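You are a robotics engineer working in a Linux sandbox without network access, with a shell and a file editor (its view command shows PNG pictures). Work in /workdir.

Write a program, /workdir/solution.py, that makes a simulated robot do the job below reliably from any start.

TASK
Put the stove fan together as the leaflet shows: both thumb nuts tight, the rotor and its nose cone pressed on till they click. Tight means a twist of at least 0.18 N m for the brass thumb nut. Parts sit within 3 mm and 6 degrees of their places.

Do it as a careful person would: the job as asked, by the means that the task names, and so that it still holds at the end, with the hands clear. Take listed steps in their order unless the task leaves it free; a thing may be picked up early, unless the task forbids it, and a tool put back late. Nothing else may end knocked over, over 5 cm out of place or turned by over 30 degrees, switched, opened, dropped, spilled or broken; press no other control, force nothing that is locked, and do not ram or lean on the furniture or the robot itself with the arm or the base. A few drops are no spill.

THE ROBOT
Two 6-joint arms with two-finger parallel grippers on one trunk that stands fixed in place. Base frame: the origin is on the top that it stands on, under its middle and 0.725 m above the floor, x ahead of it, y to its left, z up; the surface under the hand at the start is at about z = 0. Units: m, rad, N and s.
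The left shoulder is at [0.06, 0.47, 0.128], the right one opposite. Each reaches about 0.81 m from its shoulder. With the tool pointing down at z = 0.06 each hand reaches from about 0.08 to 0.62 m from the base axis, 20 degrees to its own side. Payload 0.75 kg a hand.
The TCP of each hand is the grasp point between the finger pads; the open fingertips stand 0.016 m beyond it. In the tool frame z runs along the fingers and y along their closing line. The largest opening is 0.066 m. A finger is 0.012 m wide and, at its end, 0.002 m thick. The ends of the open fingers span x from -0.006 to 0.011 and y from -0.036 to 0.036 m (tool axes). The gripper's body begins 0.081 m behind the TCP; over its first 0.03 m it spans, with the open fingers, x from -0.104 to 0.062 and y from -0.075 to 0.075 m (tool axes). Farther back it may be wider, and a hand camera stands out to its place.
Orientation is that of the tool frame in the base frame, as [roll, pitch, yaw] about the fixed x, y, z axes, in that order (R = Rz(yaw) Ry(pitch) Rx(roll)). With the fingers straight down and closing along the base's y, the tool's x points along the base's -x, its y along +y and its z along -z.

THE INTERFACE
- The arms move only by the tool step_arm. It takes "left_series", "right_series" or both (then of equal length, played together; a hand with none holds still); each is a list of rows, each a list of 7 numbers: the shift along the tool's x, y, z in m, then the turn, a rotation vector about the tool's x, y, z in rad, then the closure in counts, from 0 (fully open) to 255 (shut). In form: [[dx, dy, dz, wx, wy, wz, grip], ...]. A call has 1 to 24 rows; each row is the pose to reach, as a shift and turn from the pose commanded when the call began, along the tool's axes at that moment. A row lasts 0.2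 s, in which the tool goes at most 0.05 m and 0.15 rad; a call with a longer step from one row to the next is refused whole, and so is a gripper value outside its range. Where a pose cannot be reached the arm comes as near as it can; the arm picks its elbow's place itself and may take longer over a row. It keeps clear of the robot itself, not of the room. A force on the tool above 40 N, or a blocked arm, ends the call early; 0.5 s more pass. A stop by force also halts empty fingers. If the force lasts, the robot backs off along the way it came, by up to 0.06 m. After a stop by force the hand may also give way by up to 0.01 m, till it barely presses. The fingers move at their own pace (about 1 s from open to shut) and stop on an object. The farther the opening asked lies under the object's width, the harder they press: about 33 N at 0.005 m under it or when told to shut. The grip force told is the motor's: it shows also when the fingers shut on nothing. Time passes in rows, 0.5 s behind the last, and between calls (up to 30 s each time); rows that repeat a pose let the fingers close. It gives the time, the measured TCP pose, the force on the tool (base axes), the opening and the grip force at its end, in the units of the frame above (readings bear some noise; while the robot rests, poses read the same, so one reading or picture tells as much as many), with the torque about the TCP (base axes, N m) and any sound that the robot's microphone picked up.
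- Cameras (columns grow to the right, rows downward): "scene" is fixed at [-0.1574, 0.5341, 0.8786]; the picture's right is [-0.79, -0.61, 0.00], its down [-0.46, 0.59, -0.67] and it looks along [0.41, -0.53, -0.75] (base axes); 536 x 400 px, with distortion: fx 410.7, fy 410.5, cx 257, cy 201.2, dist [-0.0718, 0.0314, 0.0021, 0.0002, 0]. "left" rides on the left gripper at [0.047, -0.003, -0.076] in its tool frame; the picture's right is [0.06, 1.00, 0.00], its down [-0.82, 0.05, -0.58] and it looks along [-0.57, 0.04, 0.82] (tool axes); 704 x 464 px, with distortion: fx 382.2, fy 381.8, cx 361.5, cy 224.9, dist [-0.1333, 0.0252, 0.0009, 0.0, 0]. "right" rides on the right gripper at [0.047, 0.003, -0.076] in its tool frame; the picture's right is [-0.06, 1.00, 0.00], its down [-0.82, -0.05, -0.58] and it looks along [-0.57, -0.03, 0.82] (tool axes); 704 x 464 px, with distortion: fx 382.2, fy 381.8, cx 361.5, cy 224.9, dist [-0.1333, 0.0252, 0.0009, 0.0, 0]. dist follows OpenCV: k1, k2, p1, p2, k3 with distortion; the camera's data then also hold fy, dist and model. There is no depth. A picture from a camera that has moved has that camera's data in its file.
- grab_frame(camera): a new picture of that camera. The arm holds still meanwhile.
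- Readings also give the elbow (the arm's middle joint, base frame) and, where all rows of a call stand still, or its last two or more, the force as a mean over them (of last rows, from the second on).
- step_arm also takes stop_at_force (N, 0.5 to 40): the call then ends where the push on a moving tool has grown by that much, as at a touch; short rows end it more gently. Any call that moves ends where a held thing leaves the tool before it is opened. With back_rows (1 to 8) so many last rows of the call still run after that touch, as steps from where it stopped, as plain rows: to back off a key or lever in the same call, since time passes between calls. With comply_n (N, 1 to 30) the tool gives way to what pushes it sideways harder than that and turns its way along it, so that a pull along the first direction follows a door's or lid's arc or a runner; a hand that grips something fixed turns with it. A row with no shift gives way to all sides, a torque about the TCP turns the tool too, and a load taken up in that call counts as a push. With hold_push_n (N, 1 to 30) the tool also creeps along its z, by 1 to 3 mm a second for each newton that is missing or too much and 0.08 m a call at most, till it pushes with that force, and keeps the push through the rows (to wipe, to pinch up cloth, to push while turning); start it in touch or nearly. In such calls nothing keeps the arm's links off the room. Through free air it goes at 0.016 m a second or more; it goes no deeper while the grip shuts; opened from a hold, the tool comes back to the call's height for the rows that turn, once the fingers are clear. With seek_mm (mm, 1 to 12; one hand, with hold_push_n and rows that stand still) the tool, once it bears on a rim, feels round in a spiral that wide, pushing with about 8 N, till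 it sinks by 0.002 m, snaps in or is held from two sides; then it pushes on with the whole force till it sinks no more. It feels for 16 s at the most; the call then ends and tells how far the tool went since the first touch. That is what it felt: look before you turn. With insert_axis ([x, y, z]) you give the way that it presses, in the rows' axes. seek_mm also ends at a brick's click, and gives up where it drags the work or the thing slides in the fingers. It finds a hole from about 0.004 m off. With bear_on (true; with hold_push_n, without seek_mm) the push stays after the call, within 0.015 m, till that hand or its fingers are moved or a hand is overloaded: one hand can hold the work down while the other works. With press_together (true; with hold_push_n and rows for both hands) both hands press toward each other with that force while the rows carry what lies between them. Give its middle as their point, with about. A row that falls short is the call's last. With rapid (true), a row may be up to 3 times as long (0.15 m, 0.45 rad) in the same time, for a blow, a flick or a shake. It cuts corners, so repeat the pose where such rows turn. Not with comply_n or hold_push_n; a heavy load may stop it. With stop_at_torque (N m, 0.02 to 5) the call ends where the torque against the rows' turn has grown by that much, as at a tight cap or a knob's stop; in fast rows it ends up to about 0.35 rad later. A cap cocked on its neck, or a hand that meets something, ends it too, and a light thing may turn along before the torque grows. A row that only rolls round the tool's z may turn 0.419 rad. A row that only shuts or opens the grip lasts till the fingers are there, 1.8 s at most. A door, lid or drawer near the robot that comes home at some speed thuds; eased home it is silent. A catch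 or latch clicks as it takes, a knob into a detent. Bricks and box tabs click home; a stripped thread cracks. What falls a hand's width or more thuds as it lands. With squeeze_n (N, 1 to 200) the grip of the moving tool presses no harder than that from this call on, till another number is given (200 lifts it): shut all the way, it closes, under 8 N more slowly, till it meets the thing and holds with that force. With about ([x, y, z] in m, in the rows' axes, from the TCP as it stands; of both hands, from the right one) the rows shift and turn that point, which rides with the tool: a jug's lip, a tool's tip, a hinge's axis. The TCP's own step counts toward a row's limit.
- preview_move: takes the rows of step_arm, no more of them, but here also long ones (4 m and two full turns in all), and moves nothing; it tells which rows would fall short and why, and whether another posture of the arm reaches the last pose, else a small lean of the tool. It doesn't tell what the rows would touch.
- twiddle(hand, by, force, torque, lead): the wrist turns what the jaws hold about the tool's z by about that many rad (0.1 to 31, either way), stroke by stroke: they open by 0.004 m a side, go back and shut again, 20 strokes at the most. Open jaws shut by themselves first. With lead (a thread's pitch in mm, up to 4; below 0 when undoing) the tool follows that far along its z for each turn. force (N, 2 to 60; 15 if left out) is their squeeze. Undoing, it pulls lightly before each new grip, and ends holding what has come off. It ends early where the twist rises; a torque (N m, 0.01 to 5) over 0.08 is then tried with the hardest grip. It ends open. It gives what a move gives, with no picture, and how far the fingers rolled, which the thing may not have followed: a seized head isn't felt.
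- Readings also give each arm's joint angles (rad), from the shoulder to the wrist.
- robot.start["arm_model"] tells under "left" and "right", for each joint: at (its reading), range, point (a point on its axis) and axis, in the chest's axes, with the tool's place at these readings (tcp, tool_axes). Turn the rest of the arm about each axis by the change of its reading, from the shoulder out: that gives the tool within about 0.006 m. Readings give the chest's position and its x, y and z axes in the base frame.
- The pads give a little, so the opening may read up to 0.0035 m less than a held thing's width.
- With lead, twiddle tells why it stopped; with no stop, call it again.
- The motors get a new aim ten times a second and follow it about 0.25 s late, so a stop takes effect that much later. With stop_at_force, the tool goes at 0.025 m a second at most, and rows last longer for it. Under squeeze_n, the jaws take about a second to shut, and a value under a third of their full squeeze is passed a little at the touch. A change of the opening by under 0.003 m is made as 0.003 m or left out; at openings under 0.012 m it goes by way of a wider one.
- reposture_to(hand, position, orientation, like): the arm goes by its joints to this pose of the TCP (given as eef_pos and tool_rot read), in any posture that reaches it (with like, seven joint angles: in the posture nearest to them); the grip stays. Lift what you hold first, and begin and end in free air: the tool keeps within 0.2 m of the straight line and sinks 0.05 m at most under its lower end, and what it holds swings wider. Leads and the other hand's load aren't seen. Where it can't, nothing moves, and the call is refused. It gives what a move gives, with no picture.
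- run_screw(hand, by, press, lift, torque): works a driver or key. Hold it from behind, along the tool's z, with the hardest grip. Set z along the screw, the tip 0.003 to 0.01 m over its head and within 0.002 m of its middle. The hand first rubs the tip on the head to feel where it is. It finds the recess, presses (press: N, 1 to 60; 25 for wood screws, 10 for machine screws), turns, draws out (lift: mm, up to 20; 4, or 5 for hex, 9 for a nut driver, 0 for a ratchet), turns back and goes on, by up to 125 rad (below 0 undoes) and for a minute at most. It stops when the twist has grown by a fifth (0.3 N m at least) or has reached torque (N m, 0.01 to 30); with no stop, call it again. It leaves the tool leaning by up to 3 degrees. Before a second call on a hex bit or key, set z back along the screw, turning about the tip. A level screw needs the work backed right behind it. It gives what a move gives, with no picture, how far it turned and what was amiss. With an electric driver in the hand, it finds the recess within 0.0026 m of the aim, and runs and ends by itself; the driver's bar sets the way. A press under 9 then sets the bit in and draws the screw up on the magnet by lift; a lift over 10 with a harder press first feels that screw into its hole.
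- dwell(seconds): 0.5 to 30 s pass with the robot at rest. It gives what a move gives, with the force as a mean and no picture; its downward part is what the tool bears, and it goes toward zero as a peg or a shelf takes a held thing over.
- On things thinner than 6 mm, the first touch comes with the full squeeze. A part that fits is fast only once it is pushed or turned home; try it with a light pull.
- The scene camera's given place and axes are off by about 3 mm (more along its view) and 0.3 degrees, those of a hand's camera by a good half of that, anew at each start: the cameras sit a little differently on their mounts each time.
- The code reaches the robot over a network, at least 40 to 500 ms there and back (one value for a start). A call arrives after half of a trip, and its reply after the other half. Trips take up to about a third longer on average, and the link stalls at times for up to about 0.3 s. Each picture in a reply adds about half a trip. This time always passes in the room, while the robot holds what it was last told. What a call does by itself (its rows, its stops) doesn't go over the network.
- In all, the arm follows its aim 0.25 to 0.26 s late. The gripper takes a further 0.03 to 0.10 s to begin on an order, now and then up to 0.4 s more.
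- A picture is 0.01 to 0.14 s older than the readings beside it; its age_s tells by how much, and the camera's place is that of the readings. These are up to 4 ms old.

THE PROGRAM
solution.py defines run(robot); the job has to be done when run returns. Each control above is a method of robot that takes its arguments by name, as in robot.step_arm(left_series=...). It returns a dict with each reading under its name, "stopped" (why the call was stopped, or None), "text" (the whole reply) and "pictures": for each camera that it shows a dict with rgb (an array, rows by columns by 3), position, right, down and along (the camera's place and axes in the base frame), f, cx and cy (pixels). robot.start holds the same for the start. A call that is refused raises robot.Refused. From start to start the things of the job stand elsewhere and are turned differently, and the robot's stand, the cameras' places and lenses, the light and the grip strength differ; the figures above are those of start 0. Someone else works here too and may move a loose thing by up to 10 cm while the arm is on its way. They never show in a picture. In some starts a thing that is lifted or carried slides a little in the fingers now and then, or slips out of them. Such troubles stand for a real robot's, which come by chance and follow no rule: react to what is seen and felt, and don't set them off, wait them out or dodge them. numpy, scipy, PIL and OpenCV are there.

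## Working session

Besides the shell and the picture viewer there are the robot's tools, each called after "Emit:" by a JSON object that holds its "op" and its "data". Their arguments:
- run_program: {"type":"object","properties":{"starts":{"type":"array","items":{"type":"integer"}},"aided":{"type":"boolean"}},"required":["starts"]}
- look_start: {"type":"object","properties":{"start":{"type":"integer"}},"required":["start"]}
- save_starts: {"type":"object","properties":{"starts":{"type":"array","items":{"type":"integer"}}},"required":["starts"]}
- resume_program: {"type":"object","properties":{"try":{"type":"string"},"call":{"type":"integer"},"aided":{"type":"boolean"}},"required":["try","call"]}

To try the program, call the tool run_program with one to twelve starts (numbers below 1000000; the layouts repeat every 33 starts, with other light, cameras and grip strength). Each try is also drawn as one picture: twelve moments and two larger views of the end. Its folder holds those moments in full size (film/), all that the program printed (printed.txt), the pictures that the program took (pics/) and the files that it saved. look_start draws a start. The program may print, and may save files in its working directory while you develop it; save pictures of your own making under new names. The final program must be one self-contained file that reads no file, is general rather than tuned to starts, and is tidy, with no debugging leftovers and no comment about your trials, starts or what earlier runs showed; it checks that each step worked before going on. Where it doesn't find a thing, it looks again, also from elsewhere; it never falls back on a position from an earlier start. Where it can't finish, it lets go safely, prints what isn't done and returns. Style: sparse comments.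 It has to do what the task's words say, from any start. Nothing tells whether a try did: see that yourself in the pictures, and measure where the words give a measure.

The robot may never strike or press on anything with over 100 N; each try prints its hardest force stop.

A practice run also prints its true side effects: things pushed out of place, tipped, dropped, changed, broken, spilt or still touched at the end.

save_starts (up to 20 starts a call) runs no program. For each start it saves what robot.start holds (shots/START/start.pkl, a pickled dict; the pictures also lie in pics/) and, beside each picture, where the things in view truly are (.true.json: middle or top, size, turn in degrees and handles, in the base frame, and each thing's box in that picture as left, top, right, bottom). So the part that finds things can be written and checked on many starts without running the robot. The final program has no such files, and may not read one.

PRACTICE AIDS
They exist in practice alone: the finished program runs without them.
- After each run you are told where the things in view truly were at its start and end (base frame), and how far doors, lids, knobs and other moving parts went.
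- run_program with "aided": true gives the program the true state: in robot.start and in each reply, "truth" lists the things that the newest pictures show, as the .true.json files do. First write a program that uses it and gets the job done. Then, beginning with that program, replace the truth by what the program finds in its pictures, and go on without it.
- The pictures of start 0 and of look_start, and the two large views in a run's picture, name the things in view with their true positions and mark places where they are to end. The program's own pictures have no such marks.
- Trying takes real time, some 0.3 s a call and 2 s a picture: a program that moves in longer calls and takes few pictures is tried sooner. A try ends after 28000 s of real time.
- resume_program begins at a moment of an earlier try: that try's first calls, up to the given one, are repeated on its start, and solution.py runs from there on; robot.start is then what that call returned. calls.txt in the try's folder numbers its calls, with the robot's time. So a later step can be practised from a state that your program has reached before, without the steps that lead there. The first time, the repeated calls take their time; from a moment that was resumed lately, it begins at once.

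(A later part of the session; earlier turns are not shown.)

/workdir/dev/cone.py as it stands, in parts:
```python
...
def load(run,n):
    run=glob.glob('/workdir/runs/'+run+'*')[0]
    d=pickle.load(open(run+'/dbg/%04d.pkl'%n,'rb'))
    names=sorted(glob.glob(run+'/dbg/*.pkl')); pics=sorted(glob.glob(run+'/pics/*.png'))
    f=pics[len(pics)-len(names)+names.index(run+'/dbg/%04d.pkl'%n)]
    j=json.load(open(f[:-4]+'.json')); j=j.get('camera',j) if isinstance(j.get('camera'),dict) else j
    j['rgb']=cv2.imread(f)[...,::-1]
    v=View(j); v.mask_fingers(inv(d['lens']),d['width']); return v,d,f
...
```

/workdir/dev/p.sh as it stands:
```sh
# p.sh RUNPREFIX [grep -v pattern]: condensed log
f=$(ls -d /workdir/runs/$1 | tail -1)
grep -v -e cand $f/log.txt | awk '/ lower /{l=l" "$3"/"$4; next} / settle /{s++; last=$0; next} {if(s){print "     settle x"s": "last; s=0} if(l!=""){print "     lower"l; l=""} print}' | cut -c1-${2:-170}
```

View /workdir/view/m1.png

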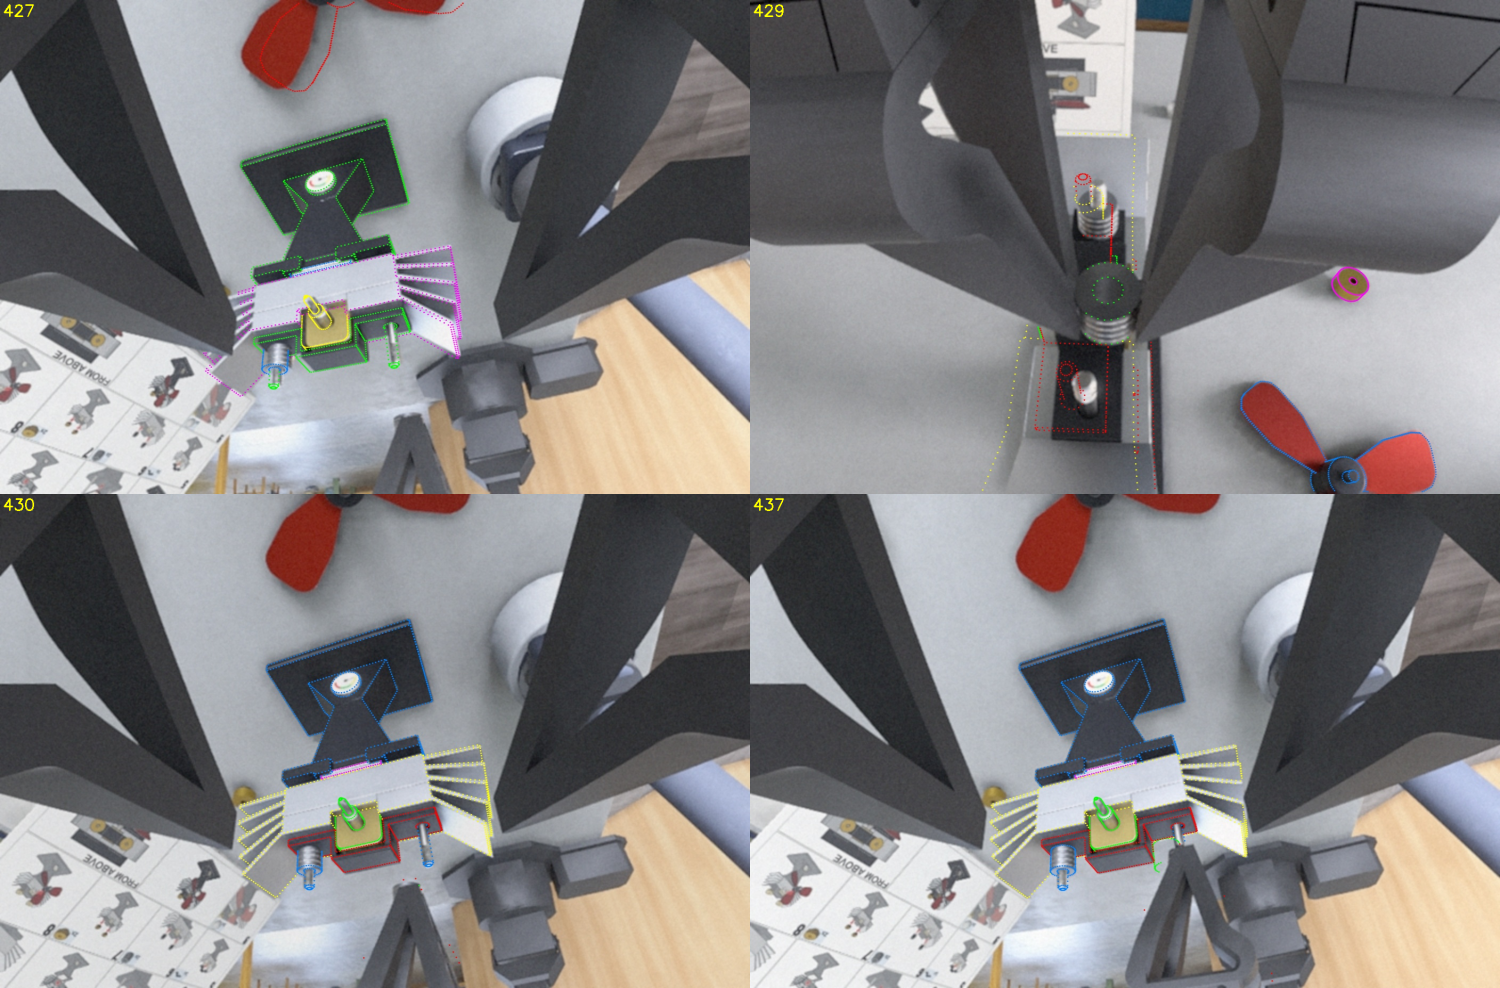

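```bash
cd /workdir/dev; python3 - <<'EOF'
import pickle,numpy as np,glob
np.set_printoptions(precision=1,suppress=True,linewidth=200)
allj=[];alls=[]
for run in sorted(glob.glob('/workdir/runs/028_start*')):
    L=np.loadtxt(run+'/lag.txt'); calls={int(l.split()[0]):l.split() for l in open(run+'/calls.txt') if l[0].isdigit()}
    for f in sorted(glob.glob(run+'/dbg/*.pkl')):
        d=pickle.load(open(f,'rb')); n=int(f[-8:-4]); side=1 if d['arm']=='left' else -1
        r=L[(L[:,0]==n-1)&(L[:,1]==side)]
        if len(r):
            dq=(d['q']-r[0,2:8])*1e3; (allj if calls[n-1][3]=='reposture_to' else alls).append(abs(dq).max())
            if abs(dq).max()>6: print(run[-7:],n,calls[n-1][3],dq)
print(np.percentile(allj,[50,80,90,97,100]),len(allj),np.percentile(alls,[50,80,90,97,100]),len(alls))
EOF
awk '$1>=424&&$1<=427' ../runs/028_start8/lag.txt | cut -d' ' -f1-14 | awk '{for(i=1;i<=NF;i++)printf "%.3f ",$i; print ""}'; sed -n 424,430p ../runs/028_start8/calls.txt; grep -c refind ../runs/028*/log.txt
```

```text
_start1 46 reposture_to [-0.5 -3.3  7.8  0.2 -5.5 -0.1]
_start1 48 step_arm [-0.8 -5.6 10.4  0.4 -5.7 -0.4]
_start1 53 step_arm [-0.1 -3.9  7.5 -0.1 -3.8 -1.9]
_start1 262 reposture_to [ -0.8   5.9 -10.    2.5   4.6  -0.8]
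_start1 281 reposture_to [  0.1   7.2 -12.9   1.4   6.5   0.8]
_start1 286 step_arm [ 0.4  4.4 -8.8  1.1  4.3  0. ]
_start1 304 step_arm [-0.1  3.8 -6.   1.6  2.5 -0.5]
_start1 317 step_arm [-0.2  4.  -6.7  2.2  3.5 -1.5]
_start1 326 step_arm [ 0.3  4.2 -7.3  1.1  3.5 -1.3]
_start1 358 reposture_to [-0.5 -5.4  9.1  0.8 -5.1 -1.1]
_start1 436 reposture_to [ 2.  -3.8  6.1 -0.4 -6.2  0.4]
_start1 442 reposture_to [ 0.4 -4.1 10.1  1.  -8.3 -1.1]
_start1 444 step_arm [ 0.2 -2.9  7.8  1.4 -4.6  1.6]
_start1 449 step_arm [ 0.6 -3.5  7.7  1.  -3.8  0.1]
_start1 457 reposture_to [-3.2 -1.8 -0.8 -7.9  1.5  6.2]
_start1 504 reposture_to [-2.8 -1.   0.3 -7.  -0.1  5.1]
start10 72 reposture_to [ 0.5 -1.4  6.3 -1.6 -4.8  1.8]
start10 302 reposture_to [-3.9 -3.8 -1.6 -8.7  3.4 10.4]
start10 348 reposture_to [-0.3 -4.8 10.   0.6 -3.1  0.1]
start10 405 reposture_to [ 0.6 -3.5  8.7 -1.3 -5.2  1.5]
start10 424 reposture_to [ 0.7 -5.9 10.6 -1.1 -6.1 -1.1]
start10 427 reposture_to [-3.7 -1.8 -0.9 -7.4  1.3  9. ]
start10 429 step_arm [-0.3 -3.   6.3 -0.3 -2.1  2.6]
start10 441 step_arm [ 0.6 -3.9  7.1 -0.7 -3.6  1.5]
start10 525 reposture_to [-2.4 -2.  -2.1 -7.2  1.8  8.5]
start10 555 reposture_to [  1.1  -7.2   9.1  -1.1 -10.2   2.2]
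start10 561 reposture_to [ 0.4 -1.9  6.6  0.7 -6.4  2.4]
start10 577 reposture_to [-1.3 -1.9 -2.1 -4.8  3.4  6.3]
start10 708 reposture_to [-3.5 -1.8 -2.2 -9.8  0.8 11.2]
start10 811 reposture_to [-2.9 -0.9 -2.9 -9.   1.4 10.5]
start10 897 reposture_to [-1.9 -0.7 -2.7 -5.3  2.7  7.8]
start10 983 reposture_to [ -4.5  -5.2  -0.4 -10.4   4.5  13. ]
start10 1073 step_arm [-1.  -2.9  6.1 -0.3 -3.4  1.3]
start10 1104 step_arm [-2.7  1.1  1.6 -4.2  1.9  6.4]
start10 1166 reposture_to [-0.1 -2.2  7.1  1.2 -5.5  2.1]
start11 68 reposture_to [ 3.9  2.2 -2.8 -0.6  3.8  9.3]
start11 70 step_arm [ 2.2  2.  -2.7 -1.7  3.4  7.1]
start11 75 step_arm [ 2.1  2.4 -4.1 -1.8  5.7  9.2]
start11 78 step_arm [ 2.1  2.4 -4.5 -2.9  5.6  7.1]
start11 88 step_arm [ 2.5  2.4 -3.8 -1.   4.5  8.5]
start11 104 step_arm [ 2.1 -1.1  2.2 -1.8  0.8  6.5]
start11 142 reposture_to [ -6.7  -4.1  -0.8 -12.6   6.1  13.1]
start11 198 reposture_to [ -8.9  -0.1  -0.6 -16.5  -0.9  16.1]
start11 242 reposture_to [ -5.7  -3.1  -1.4 -11.4   5.4  13.4]
start11 295 reposture_to [-0.1 -4.7  9.8 -0.7 -6.7 -0.7]
start11 318 reposture_to [ -4.6  -3.   -0.3 -13.    5.6  16.1]
start11 341 reposture_to [ 1.6 -0.2 -0.4 -0.8  2.   6. ]
start11 348 reposture_to [ 1.8  3.4 -3.  -0.3  2.6  6.9]
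start11 350 step_arm [ 1.7  3.1 -4.3 -0.3  5.8  6.6]
start11 359 step_arm [ 1.9  3.5 -5.4 -1.1  5.4  6.6]
start11 371 step_arm [ 2.4 -0.6  1.9 -1.5 -0.4  6.5]
start11 394 reposture_to [ 3.2 -1.3  4.3 -1.8 -0.7  6.6]
start11 425 step_arm [ 2.1  0.1  0.6 -1.1  0.8  7. ]
start11 442 reposture_to [ 2.4 -0.2  0.5 -1.9  0.3  6.1]
start11 473 step_arm [ 2.3 -0.9  1.7 -2.3  0.8  6.3]
start11 571 reposture_to [ 1.2  6.4 -8.7 -2.2  5.9  1.3]
start11 580 step_arm [ 0.6  4.8 -8.4 -1.4  6.3  1.3]
start11 586 reposture_to [-3.8  3.5 -6.5  5.1  1.7  1.9]
start11 591 reposture_to [ 0.7 -4.7 10.2 -1.5 -8.5  5.4]
start11 593 step_arm [ 0.4 -4.4  9.5 -1.1 -5.4  5. ]
start11 602 step_arm [ 1.  -4.8 10.5 -1.8 -6.5  5.8]
start11 679 reposture_to [ 0.9 -1.9  8.  -0.9 -4.4  4.2]
start11 681 step_arm [ 1.1 -4.8  9.9 -0.9 -5.   4.6]
start11 687 step_arm [ 1.5 -3.7  7.5 -2.3 -4.2  5.8]
_start3 109 step_arm [ 3.3  0.7 -1.3 -1.   1.7  6.1]
_start3 152 reposture_to [ -5.9  -0.7   1.5 -10.6  -0.8   8.5]
_start3 200 reposture_to [ 2.   3.2 -7.3 -0.9  4.9  3.9]
_start3 326 reposture_to [ -5.3  -1.2   1.  -10.4  -0.4   9.7]
_start3 371 reposture_to [ -6.   -1.3  -0.2 -11.2   2.1   9.8]
_start3 434 reposture_to [ -5.   -1.8   1.7 -13.3  -0.5  10.7]
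_start3 481 reposture_to [ -5.9  -3.2   2.  -12.9   1.4  10. ]
_start3 512 reposture_to [ 0.3 -4.9  8.6  0.9 -7.2  2. ]
_start3 514 step_arm [ 0.8 -5.6  9.4 -1.9 -5.3  1.9]
_start3 520 step_arm [-0.3 -4.9  9.   1.1 -5.9  2.4]
_start3 525 reposture_to [ 3.3 -0.1 -0.6 -1.2  1.3  7.4]
_start3 579 reposture_to [ 2.3  2.4 -5.  -1.3  2.5  6.6]
_start3 674 reposture_to [ 1.6  3.2 -6.3 -1.6  2.9  5.3]
_start3 678 reposture_to [-0.8 -4.6  6.5  0.5 -4.7  1.8]
_start3 694 reposture_to [ -3.3  -1.6  -2.  -10.8   1.9  12.3]
_start3 861 reposture_to [-3.  -0.9 -1.5 -6.7  2.6  5.5]
_start3 946 reposture_to [-3.2 -0.7 -1.8 -6.8  2.5  5.7]
_start3 968 reposture_to [-5.3  1.  -0.7 -7.  -1.8  6.5]
_start3 970 step_arm [-3.8 -0.7  0.2 -6.3 -1.1  5.2]
_start3 988 step_arm [-3.9 -1.3 -0.3 -7.7 -0.5  6.9]
_start3 1000 step_arm [-6.  -1.4 -0.7 -9.  -0.3  7.3]
_start3 1002 step_arm [-4.4 -0.2 -1.1 -7.5  0.1  6.3]
_start3 1004 step_arm [-4.5 -2.  -0.4 -8.3  0.6  8. ]
_start3 1038 step_arm [-5.4 -0.8 -0.8 -8.6 -0.8  7.9]
_start3 1041 reposture_to [-5.4 -2.1 -0.6 -7.6  0.7  7.4]
_start3 1043 step_arm [ -5.9  -0.5  -1.5 -10.1   0.1   7. ]
_start3 1065 reposture_to [-5.6 -0.2 -1.9 -8.3 -0.1  7. ]
_start3 1075 step_arm [-4.8  0.2 -1.5 -7.6 -0.   6.6]
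_start3 1077 step_arm [-5.3 -1.7 -0.4 -8.5  0.7  8.1]
_start3 1079 step_arm [-5.3 -1.1 -0.8 -8.5  0.5  7.4]
_start3 1225 reposture_to [-5.   0.6 -1.2 -6.7 -1.2  4.7]
_start3 1227 step_arm [ -6.8  -1.6  -1.5 -10.5  -0.9   6.3]
_start3 1232 reposture_to [ 2.6  0.5 -2.2 -1.6  3.   6.1]
_start3 1246 step_arm [-6.8  0.1 -1.6 -9.6 -2.1  6.8]
_start3 1256 step_arm [-6.9 -0.5 -1.7 -9.9 -0.2  7.9]
_start3 1258 step_arm [-6.4 -0.4 -0.1 -8.9 -1.5  6.7]
_start3 1260 step_arm [-5.6 -1.4 -0.9 -8.4  0.2  7. ]
_start3 1285 step_arm [-7.2  0.4 -2.  -9.9 -0.7  7.3]
_start7 96 reposture_to [ 0.8 -5.4 -1.   1.9 10.8 -1. ]
_start7 142 reposture_to [ 1.  -4.9 -1.6  3.2 10.6 -0.7]
_start7 187 reposture_to [ 0.5 -4.5  9.8  0.8 -5.9 -1.8]
_start7 190 reposture_to [ 0.2 -3.6 -2.   1.5  9.6 -0.4]
_start7 220 reposture_to [-0.2 -3.4  7.   1.3 -4.2 -1.3]
_start7 241 reposture_to [ 0.3 -3.3 -2.2  1.3 10.1 -2.3]
[ 3.9  6.2  9.  11.6 16.5] 290 [ 3.4  5.   6.3  9.  10.5] 412
425.000 -1.000 0.017 -0.457 1.854 0.000 1.881 -0.103 0.013 -0.478 1.855 0.002 1.883 -0.108 
426.000 -1.000 1.472 -0.564 2.766 0.361 -0.532 2.943 1.481 -0.584 2.767 0.388 -0.542 2.922 
424 632.1 s grab_frame
425 633.6 s step_arm
426 637.1 s reposture_to
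427 637.1 s grab_frame
428 642.9 s step_arm
429 642.9 s grab_frame
430 646.2 s grab_frame
../runs/028_start1/log.txt:11
../runs/028_start10/log.txt:8
../runs/028_start11/log.txt:2
../runs/028_start3/log.txt:6
../runs/028_start7/log.txt:2
../runs/028_start8/log.txt:8
```

```bash
cd /workdir/dev; for s in 1 10 11 3 7; do echo "# $s"; grep -E "refind|witness" ../runs/028_start$s/log.txt | grep -v "refind 0.0 0.0" | tr -s ' ' | sed 's/witness 30.0/w/; s/\.0//g' | tr '\n' ';'; echo; grep -E "result" ../runs/028_start$s/log.txt | cut -c1-80; done;  sh p.sh 028_start3 150 | grep -v -E "^[0-9]+ (look|hold)" | sed -n '/fitting the tile/,/fitting the sink/p'
```

```text
# 1
 157 w 100 300 800 200; 203 refind 453 773; 226 w 100 300 1500 200; 256 refind 480.3 763.6; 281 w 100 300 800 170; 284 refind 464.9 697.2; 286 refind 392.2 589.2; 287 refind 476.9 700; 301 refind 470.8 583.3; 334 refind 452.3 686.8; 358 w 100 300 800 240; 405 w 100 300 800 170; 454 w 100 300 800 240; 501 w 100 300 800 170;
 203 result tile [ -0.9   0.6   0.6  -1.8 -13.8  -2.5]
 256 result sink [ 0.2 -1.2  1.3  0.9 -2.  -1.2]
 334 result motor [ 1.  -0.4  0.2  2.1 -7.5  6.5]
 379 result strap [ -0.2   0.3   0.6 -32.9   6.6   4.1]
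 430 result spacer [-0.  -0.8  0.2  0.9  2.6  0.7]
 478 result spacer [ 0.7 -0.   0.   5.   5.3 -0.4]
# 10
 138 w 100 300 800 200; 299 w 100 300 800 240; 348 w 100 300 800 170; 424 w 100 300 800 240; 475 w 100 300 800 170; 522 w 100 300 800 200; 574 w 100 300 0 240; 705 w 100 300 800 240; 808 w 100 300 800 240; 894 w 100 300 800 200; 980 w 100 300 800 240; 1124 refind 349.9 349.9; 1127 refind 406.6 406.6; 1130 refind 429.9 429.9; 1131 refind 487.7 487.7; 1148 refind 495.4 495.4; 1240 refind 470.7 470.7;
 273 result tile [ -0.    0.1   0.5  -3.5 -10.3   0.2]
 320 result sink [-0.2 -0.3  0.9 -0.5 -7.   5.1]
 399 result motor [-0.3 -0.3  0.1 14.1 16.   4. ]
 452 result strap [-0.   0.1  0.5  6.5  1.8 -7.9]
 497 result spacer [-0.3  0.1  0.1  5.9 20.2  0.2]
 551 result spacer [ -0.    0.1  -0.1  -6.1 -18.5  -1. ]
# 11
 139 w 100 300 800 200; 195 w 100 300 1500 200; 239 w 100 300 800 170; 315 w 100 300 800 200; 366 w 100 300 800 170; 414 w 100 300 800 170; 460 w 100 300 800 170; 692 w 100 300 800 170;
 173 result tile [-0.6 -0.1 -0.1 -6.1 -4.4 -3.7]
 217 result sink [-0.3  0.4  0.8 -0.9 -1.7 -2.6]
 291 result motor [  0.6   0.5  -0.2  -0.4 -28.1   4.3]
 336 result strap [ -0.    0.1   0.1 -40.4  -8.2  -5.8]
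 390 result spacer [ 0.5  1.3  0.1  2.  -9.7  0.4]
 436 result spacer [  0.5   0.7  -0.1 -20.4 -13.6  -0.1]
# 3
 149 w 100 300 800 200; 200 w 100 300 800 200; 323 w 100 300 800 200; 368 w 100 300 800 170; 431 w 100 300 800 170; 478 w 100 300 800 170; 525 w 100 300 800 170; 579 w 100 300 800 170; 691 w 100 300 800 240; 781 w 100 300 800 200; 858 w 100 300 800 200; 943 w 100 300 800 200; 1095 refind 431.8 431.8; 1146 refind 437.5 437.5; 1166 refind 415.8 415.8; 1175 refind 417.9 417.9;
 172 result tile [-1.8  0.5  0.8 -3.6 16.1  2.2]
 301 result tile [-0.3  0.5  0.3 -6.7  5.5 -5.7]
 346 result sink [-0.8 -0.1  1.1  1.1 -1.6 -2.2]
 409 result motor [  0.6   0.3   0.    6.2 -27.   17.1]
 454 result strap [-0.6  0.3 -0.1 21.7 -4.6 -3.6]
 501 result spacer [-0.2  0.3  0.3 -9.1 -1.7 -0.2]
 558 result spacer [ -0.1  -0.3  -2.   -0.5 -13.6  -0.8]
# 7
 93 w 100 300 800 200; 139 w 100 300 800 200; 187 w 100 300 800 170; 238 w 100 300 800 200; 285 w 100 300 800 170; 388 w 100 300 800 170; 439 w 100 300 800 170;
 116 result tile [  0.1   0.6   0.9  42.9 -19.6   2.2]
 160 result sink [0.5 0.3 0.9 3.6 0.6 1.7]
 216 result motor [  0.3  -0.   -0.1   7.    1.2 -16.6]
 259 result strap [ -0.   -0.2   0.2 -30.2  -5.8   1.6]
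 306 result spacer [-0.7  0.4  0.4 12.9 -2.9 -0.1]
 416 result spacer [-0.4 -0.5  0.1  6.4  5.9 -0.7]
===== fitting the tile call 124
     settle x1:    139 settle [ 0.2  0.  -0.  -0.4  1.3 -0.3] [  1.5 -25.9  -0.4  -1.8   0.3   3. ] 7.6
     lower 7.7/0.0 1.6/6.1 -1.4/2.1
 142 grip tile 38.9 [-0.   0.1 -1.4 -0.7 -3.2 -2.9]
 149 witness 30.0 100.0 300.0 800.0 200.0
155 cross 0.55 [-0.1 -0.   0. ]
     settle x6:    160 settle [-0.  -0.2  0.  -2.8  1.   1.4] [  0.6 -17.6   2.3  -1.7  -3.3  -0.6] 8.0
160 aimed [-0.4  0.1  8.  -3.5 18.4  1.2]
     lower 13.9/0.0 5.8/2.5 5.7/14.2 5.7/17.2
165 cross 0.70 [-0.  -0.  -0.6]
 165 in tile [-1.5  0.4 -0.1  0.2  4.3  1.4]
 165 seated tile [-1.5  0.4  1.   0.2  4.3  1.4]
 172 result tile [-1.8  0.5  0.8 -3.6 16.1  2.2]
Trouble while fitting the tile: the tile does not sit right
   at fit_part:1593 < work:1865 Failed
===== getting the hands clear call 172
===== fitting the tile call 176
     settle x1:    192 settle [-0.2 -0.3  0.  -2.4  0.3 -1.7] [  0.4 -11.9  -1.   -0.4   2.8   2.2] 6.0
     lower 6.0/0.0 1.6/4.1 -0.5/5.0
 195 grip tile 38.9 [ -0.1   0.   -0.5  21.6 -10.8  -1.5]
 200 witness 30.0 100.0 300.0 800.0 200.0
206 cross 0.75 [ 0.5  0.  -0.8]
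     settle x3:    208 settle [-0.3 -0.1  0.   3.5  3.5 -0.3] [ -1.4 -16.5   3.9   4.4  -3.9  -1.9] 6.8
208 aimed [  0.1   0.3   6.8  -0.3 -17.   -0.1]
     lower 12.7/0.0 5.4/3.5 5.3/14.1 5.3/18.8
213 cross 0.79 [ 0.3  0.  -0.4]
 213 in tile [ 0.4  0.9  0.7  0.3  6.  -2.8]
216 cross 0.76 [-0.   0.   0.1]
     settle x11:    226 settle [ 0.2 -0.3  0.   1.6  0.8 -2.4] [ -1.1 -15.4   3.1   1.3  -2.6   1. ] 6.5
226 aimed [ -0.1  -0.2   6.4  -2.9 -14.5  -2.2]
     lower 12.3/0.0 5.9/5.3 5.6/16.9
230 cross 0.83 [ 0.2 -0.  -0.3]
 230 in tile [ 1.   1.   1.1 -7.   4.4 -7.5]
233 cross 0.74 [ 0.  -0.  -0.1]
     settle x9:    241 settle [-0.3 -0.2  0.  -2.1  2.2  1.5] [ -0.2 -10.4  -1.5   1.5   3.3  -1.9] 5.4
241 aimed [-0.8  0.3  5.4 -1.  -8.6  1.6]
     lower 11.3/0.0 5.5/7.0 5.4/17.1
245 cross 0.83 [-0.2 -0.   0.2]
 245 in tile [ 0.1  1.2  0.9  0.8  1.4 -0. ]
248 cross 0.76 [ 0.1  0.  -0.2]
     settle x6:    253 settle [-0.2 -0.   0.   0.   0.1  1.7] [  0.4 -14.9   0.6   0.1  -0.2  -1.3] 7.0
253 aimed [  0.2  -0.4   6.9  -3.9 -13.9   1.9]
     lower 12.8/0.0 5.5/3.3 5.4/13.3 5.3/18.6
258 cross 0.77 [-0. -0.  0.]
 258 in tile [ 1.   0.3  0.8 -2.   0.9  0.2]
261 cross 0.75 [-0.3 -0.   0.2]
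     settle x1:    261 settle [-0.2 -0.1  0.  -1.1 -0.7 -0.3] [  0.7 -14.5  -0.4  -1.    1.    1.3] 7.1
261 aimed [  0.2   0.9   7.   -4.7 -12.9  -0.2]
     lower 12.9/0.0 5.9/5.4 5.8/17.3
265 cross 0.87 [ 0.1  0.  -0. ]
 265 in tile [-0.2  0.8  1.  -1.4  2.2  1.7]
268 cross 0.74 [-0. -0. -0.]
     settle x10:    277 settle [-0.1  0.2  0.   2.6  2.3 -1.8] [ -1.  -20.4   1.5   3.   -2.5   0.1] 9.4
277 aimed [  1.2   0.1   9.4  -3.1 -21.3  -1.5]
     lower 15.3/0.0 9.4/6.6 9.3/18.3
281 cross 0.75 [0.1 0.  0. ]
 281 in tile [  1.9   0.3   4.8  -2.5 -10.7  -3.4]
284 cross 0.78 [ 0.1  0.  -0. ]
     settle x6:    289 settle [ 0.2 -0.1  0.  -1.3 -5.1  1.3] [ 1.8 -9.5  0.1 -5.4 -0.2  1.5] 4.5
289 aimed [-0.8 -1.1  4.4 -7.7 -7.5  1.4]
     lower 10.3/0.0 3.8/4.9 3.8/12.9 3.7/18.0
294 cross 0.84 [-0.2 -0.   0. ]
 294 in tile [-0.4  0.3 -0.7 -2.8  7.3 -1.2]
 294 seated tile [-0.4  0.3  0.4 -2.8  7.3 -1.2]
 301 result tile [-0.3  0.5  0.3 -6.7  5.5 -5.7]
===== fitting the sink call 301
```

```bash
cd /workdir/dev; sh p.sh 028_start3 120 | grep -v -E "^[0-9]+ (look|hold)|settle|lower" | sed -n '/pressing the rotor/,$p' | awk '/squeeze/{l=$0;next}{if(l)print l; l=""; print}' | head -120;  for s in 3 10; do grep -E "tight |wring" ../runs/028_start$s/log.txt | grep -B3 "tight True" | cut -c1-60 | tr '\n' ';'; echo; done
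```

```text
===== pressing the rotor on call 963
 980 grip rotor 23.0 [-0.  -0.3  0.1  1.2  0.5  0.6]
984 REFUSED reposture_to it found no way there; nothing moved
986 REFUSED reposture_to it found no way there; nothing moved
989 REFUSED reposture_to it found no way there; nothing moved
 1009 gap rotor [ 0.2 -0.5 16.4]
 1012 rock 3.0 [-0.4  4.7  0.5]
 1012 gap rotor [ 0.6  0.2 12.1]
 1015 rock 5.5 [-0.7  7.4 -0.3]
 1015 gap rotor [0.5 0.2 9.6]
 1029 squeeze 26 [-0.2 19.3 -1.4] [ -3.6 -22.3  -1.8] [-0.8 -3.2  5.8  3.5 -4.2 -5.9] [-6.4 -3.6  1.4] 23.0
   [1030] heard: snap
 1030 squeeze 28 [ 1.1 21.2 -3.2] [ -3.3 -25.8  -2. ] [-1.  -3.3  6.8  2.7 -7.  -5.7] [-6.6 -3.7  1.4] 23.0
 1033 gap rotor [-0.9  1.1 -1.6]
 1033 clicked True -1.6
 1038 pressed [-1.  -0.5 -0.8]
===== pressing the cone on call 1038
 1056 grip cone 20.3 [ 1.3  0.6  0.3  0.7  2.1 -2.5]
1062 REFUSED reposture_to it found no way there; nothing moved
 1093 gap cone [ 0.3 -0.1  8.7]
 1095 refind 431.8 431.8
 1096 rock 3.0 [-1.6  5.9  1.9]
 1096 gap cone [0.5 0.8 5.6]
 1099 rock 5.5 [-1.4  9.3  0.6]
 1099 gap cone [1.5 1.4 5.1]
 1106 gap cone [0.2 0.2 9.1]
 1109 rock 3.0 [-1.9  6.4  0.7]
 1109 gap cone [2.2 1.1 6.1]
 1112 rock 5.5 [-1.3 13.8 -1.8]
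 1112 gap cone [2.2 1.2 5.9]
 1123 gap cone [-0.5 -0.8 13. ]
 1126 rock 3.0 [-0.8 18.3 -0.3]
 1126 gap cone [-0.9 -0.7  9.4]
 1136 gap cone [1.4 0.1 9.6]
 1139 rock 3.0 [-1.8 11.5  1.6]
 1139 gap cone [0.4 0.3 6.3]
 1144 gap cone [-0.4  0.2 12.3]
 1146 refind 437.5 437.5
 1147 rock 3.0 [-1.7  9.1  1.1]
 1147 gap cone [0.6 1.7 9. ]
 1154 gap cone [-0.1  0.6  9.5]
 1157 rock 3.0 [-1.8  8.7  0.4]
 1157 gap cone [ 1.9 -0.   5.9]
 1164 gap cone [ 1.4 -0.9 11.8]
 1166 refind 415.8 415.8
 1167 rock 3.0 [ 0.8  9.1 -2. ]
 1167 gap cone [ 2.5  1.2 11.2]
 1173 gap cone [-1.  -1.1 12.9]
 1175 refind 417.9 417.9
 1176 rock 3.0 [-1.3 11.7  3.3]
 1176 gap cone [ 1.5  1.7 10.2]
 1187 gap cone [1.6 1.4 9.3]
 1190 rock 3.0 [-1.8 12.   1.7]
 1190 gap cone [1.6 1.7 5.6]
 1195 gap cone [-1.2  1.3 11.4]
 1198 rock 3.0 [-1.  23.7  2.5]
 1198 gap cone [-1.   1.3 10.6]
Trouble while pressing the cone on: the cone does not go on
   at thread:1755 < press_on:1798 < work:1865 Failed
===== getting the hands clear call 1201
===== putting the cone back call 1205
1209 REFUSED reposture_to it found no way there; nothing moved
1210 REFUSED reposture_to it found no way there; nothing moved
===== pressing the cone on call 1221
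 1238 grip cone 20.0 [-0.4 -0.5  0.1  5.3  0.8 -0.6]
1243 REFUSED reposture_to it found no way there; nothing moved
 1264 gap cone [ 0.2 -0.   9.5]
 1267 rock 3.0 [-1.   3.3 -1.1]
 1267 gap cone [0.5 0.4 5.1]
 1270 rock 5.5 [-1.6  5.6  0.1]
 1270 gap cone [0.3 0.2 3.5]
 1276 squeeze 10 [-1.   6.2 -0.8] [ -0.7 -10.6  -2.3] [-0.9 -0.1 -0.5 -1.1 -2.   2.8] [-3.2 -1.  -0.2] 20.0
   [1277] heard: snap
 1277 squeeze 12 [ 0.2  6.8 -1.8] [-0.2 -7.4 -1. ] [ 0.1 -0.7 -0.1  0.4  2.2 -4.1] [-3.5 -1.2 -0.1] 20.0
 1280 gap cone [0.7 0.8 1.3]
 1280 clicked True 1.3
 1285 pressed [0.3 0.2 2.3]
END [] [('rotor', True), ('cone', True)]
 847 wring 1998.0 140.0 176.8 15.0 23.0; 848 wring 2175.0 220.0 208.0 13.5 23.0; 850 wring 2203.0 190.0 176.8 21.1 23.0; 854 tight True -0.3 [190.1  -8.7] -52.1;--; 932 wring 391.0 280.0 260.0 14.4 23.2; 934 wring 461.0 330.0 280.8 13.7 23.2; 935 wring 485.0 380.0 291.2 13.9 23.2; 939 tight True -0.0 [191.   -9.9] -68.1; 955 wring -2492.0 240.0 239.2 15.3 23.0; 957 wring -2473.0 400.0 301.6 16.6 23.2; 958 wring -2445.0 380.0 270.4 22.0 23.2; 962 tight True -0.1 [191.1 -10. ] -68.1;
 884 wring -2756.0 110.0 114.4 19.0 23.2; 885 wring -2491.0 150.0 166.4 16.8 23.2; 886 wring -2466.0 190.0 166.4 16.0 23.2; 890 tight True -0.2 [191.8  -7.4] -42.0;--; 969 wring 785.0 310.0 270.4 15.4 23.2; 970 wring 843.0 340.0 291.2 17.3 23.2; 972 wring 866.0 320.0 312.0 15.9 23.2; 976 tight True 0.3 [192.6  -7.6] -42.5; 992 wring -2466.0 280.0 260.0 19.0 23.2; 994 wring -2447.0 380.0 322.4 18.2 23.2; 995 wring -2424.0 400.0 343.2 18.7 23.2; 999 tight True -0.0 [192.6  -7.9] -44.1;
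```

```bash
cd /workdir/dev; ls; head -c 2500 t5.py; echo ------; head -c 1500 t6.py; echo -----; cat t4.py; sed -n 1,84p ../src/b_shapes.py
```

```text
__pycache__
an1.py
an2.py
cone.py
cone_fit.pkl
cover.py
dbg.py
e1.py
e2.py
e3.py
e4.py
ed.py
em.py
em2.py
fitmodel.py
fp.py
fs.py
fs2.py
kin.py
lag.py
layouts.py
load.py
mont.py
motor_fit.pkl
nut_fit.pkl
p.sh
rob.py
rotor_fit.pkl
showpics.py
sink_fit.pkl
spacer_fit.pkl
stand_fit.pkl
stand_fit2.pkl
stand_fit3.pkl
strap_fit.pkl
sv.py
t1.py
t2.py
t3.py
t4.py
t5.py
t6.py
t7.py
t8.py
t9.py
tile_fit.pkl
vis.py
zoom.py
exec(open('/workdir/dev/load.py').read())
ims=[]
def crop(v,P,half=20):
    uv=v.project(apply(inv(v.arm.eye()),P))
    im=cv2.getRectSubPix(np.ascontiguousarray(v.rgb[...,::-1]),(2*half,2*half),tuple(map(float,uv)))
    return cv2.resize(im,(110,110),interpolation=cv2.INTER_CUBIC)[::-1,::-1].copy()
for run in sys.argv[2:]:
    run,name=os.path.split(run)
    st,sc,views=survey(run,name); truth=truth_of(run); print(run[-12:],end=' ')
    for kind in sc.missing()[:7]: sc.find(kind,views)
    row=[]
    for c in [t['centre'] for t in truth if 'spacer' in t['name']][:2]:
        for v in sc.best_views('spacer',shift(c[0],c[1]),views)[:2]:
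            v.arm.recall(v,sc.belief); row.append(crop(v,np.array(c)))
    def DBG(tag,*a):
        if tag=='cand': print('[%d %.2f]'%(miss(truth,a[0],a[1]),a[2]),end='')
    sc.find('nut',views); sc.find('nut',views); print()
    def DBG(*a): pass
    for s,w in [p for p in sc.patches('spacer',views) if min(miss(truth,k,shift(*p[0])) for k in ('spacer','cone'))>25][:2]:
        v=(sc.best_views('spacer',shift(*s),views)+views)[0]; v.arm.recall(v,sc.belief); row.append(crop(v,s+[0,0,0.007],40))
    while len(row)<6: row.append(row[0]*0)
    ims.append(np.hstack(row))
cv2.imwrite(sys.argv[1],np.vstack(ims))
------
exec(open('/workdir/dev/load.py').read())
# cache the scene after the large things are found; print patch ranks of the small ones
for run in sys.argv[1:]:
    run,name=os.path.split(run)
    st,sc,views=survey(run,name); truth=truth_of(run); print(run[-8:],end=' ')
    for kind in sc.missing()[:7]: sc.find(kind,views)
    for kind in ('nut','spacer','cone'):
        p=sc.patches(kind,views); print(kind,' '.join('%s%.2f'%('*'*int(miss(truth,kind,shift(*s))<25),w) for s,w in p[:7]),end=' | ')
        if kind!='cone': sc.find(kind,views); sc.find(kind,views)
    print()
-----
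exec(open('/workdir/dev/load.py').read())
def DBG(tag,*a):
    if tag=='cand' and a[0] in os.environ.get('K','').split(','): print('[%d %.2f %.2f]'%(miss(truth,a[0],a[1]),a[2],a[3]),end='')
for run in sys.argv[1:]:
    run,name=os.path.split(run)
    st,sc,views=survey(run,name); truth=truth_of(run); print(run[-8:],end=' ')
    for kind in sc.missing():
        t=sc.find(kind,views); m=None if t is None else round(miss(truth,kind,t.T))
        if m is None or m>30 or kind in os.environ.get('K',''): print(kind,m,end='; ',flush=True)
    print()

# ---------------------------------------------------------------- models (mm, origin at the bottom centre)

def box(x0, x1, y0, y1, z0, z1):
    return np.array([[x, y, z] for x in (x0, x1) for y in (y0, y1) for z in (z0, z1)], float)


def ring(r, z, x=0.0, n=32):
    a = np.arange(n) * 2 * PI / n
    return np.c_[x + r * np.cos(a), r * np.sin(a), np.full(n, float(z))]


def lathe(profile, x=0.0, n=32):
    return np.vstack([ring(r, z, x, n) for r, z in profile])


def forward(solid, z):
    """Lays a solid of revolution along -y at height z."""
    return solid @ about(0, PI / 2).T + [0, 0, z]


def prism(xz, half):
    return np.array([[x, y, z] for x, z in xz for y in (-half, half)], float)


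class Shape:
    """A union of convex solids with the rims of its holes, sampled along every edge that may show."""

    def __init__(self, solids, rims=(), step=1.5):
        solids = [s * MM for s in solids]
        corners = np.vstack(solids)
        self.middle = (corners.min(0) + corners.max(0)) / 2
        self.radius, self.size = norm(corners[:, :2]).max(), norm(corners - self.middle).max()
        planes, edges, self.skins = [], [], []
        for v in solids:
            hull = ConvexHull(v)
            self.skins.append(v if len(v) > 24 else np.unique(np.linspace(v[:, None], v[None], 7).reshape(-1, 3), axis=0))
            eq = hull.equations
            planes.append(eq[np.unique(np.round(eq * [1e4, 1e4, 1e4, 1e6]), axis=0, return_index=True)[1]])
            for f, (tri, others) in enumerate(zip(hull.simplices, hull.neighbors)):
                for k, g in enumerate(others):
                    bend = eq[f, :3] @ eq[g, :3]
                    if g > f and bend < 0.99999:
                        edges.append((v[tri[k - 1]], v[tri[k - 2]], eq[f, :3], eq[g, :3], bend > 0.8, False))
        for v in rims:
            edges += [(v[k - 1] * MM, v[k] * MM, UP, UP, False, True) for k in range(len(v))]
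        self.planes = np.vstack(planes)
        self.first = np.cumsum([0] + [len(p) for p in planes[:-1]])
        rows = []
        for a, b, n1, n2, smooth, rim in edges:
            steps = norm(b - a) / MM / step
            n = max(1, round(steps))
            rows += [np.r_[a + (k + 0.5) / n * (b - a), unit(b - a), n1, n2, smooth, rim, min(1, steps / n)]
                     for k in range(n)]
        P, D, n1, n2, (smooth, rim, weight) = *np.split(np.array(rows)[:, :12], 4, axis=1), np.array(rows)[:, 12:].T
        buried = sum(self.distance(P + 1e-4 * (np.cos(a) * n1 + np.sin(a) * np.cross(D, n1))) < 0
                     for a in (np.arange(12) + 0.5) * PI / 6)
        keep = (rim > 0) | ((buried < 12) & ((buried != 6) | (smooth > 0)))
        self.P, self.D, self.n1, self.n2 = P[keep], D[keep], n1[keep], n2[keep]
        self.smooth, self.weight = smooth[keep] > 0, weight[keep]

    def distance(self, P):
        """A lower bound of each point's distance, negative inside."""
        return np.maximum.reduceat(P @ self.planes[:, :3].T + self.planes[:, 3], self.first, axis=1).min(1)

    def hides(self, P, eye):
        a = P @ self.planes[:, :3].T + self.planes[:, 3] + 5e-5
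        b = self.planes[:, :3] @ eye + self.planes[:, 3] + 5e-5
        t = a / (a - b + 1e-15)
        enter = np.maximum.reduceat(np.where(a > 0, np.where(b > 0, 2, t), 0), self.first, axis=1)
        leave = np.minimum.reduceat(np.where(b > 0, t, 1), self.first, axis=1)
        return (enter < leave).any(1)

    def visible(self, eye):
        sight = eye - self.P
        front1, front2 = (self.n1 * sight).sum(1) > 0, (self.n2 * sight).sum(1) > 0
        k = np.flatnonzero(np.where(self.smooth, front1 ^ front2, front1 | front2))
        return k[~self.hides(self.P[k], eye)] if len(k) else k


class Assembly(Shape):
    """A base shape with other shapes fixed on it."""

    def __init__(self, base, others):
```

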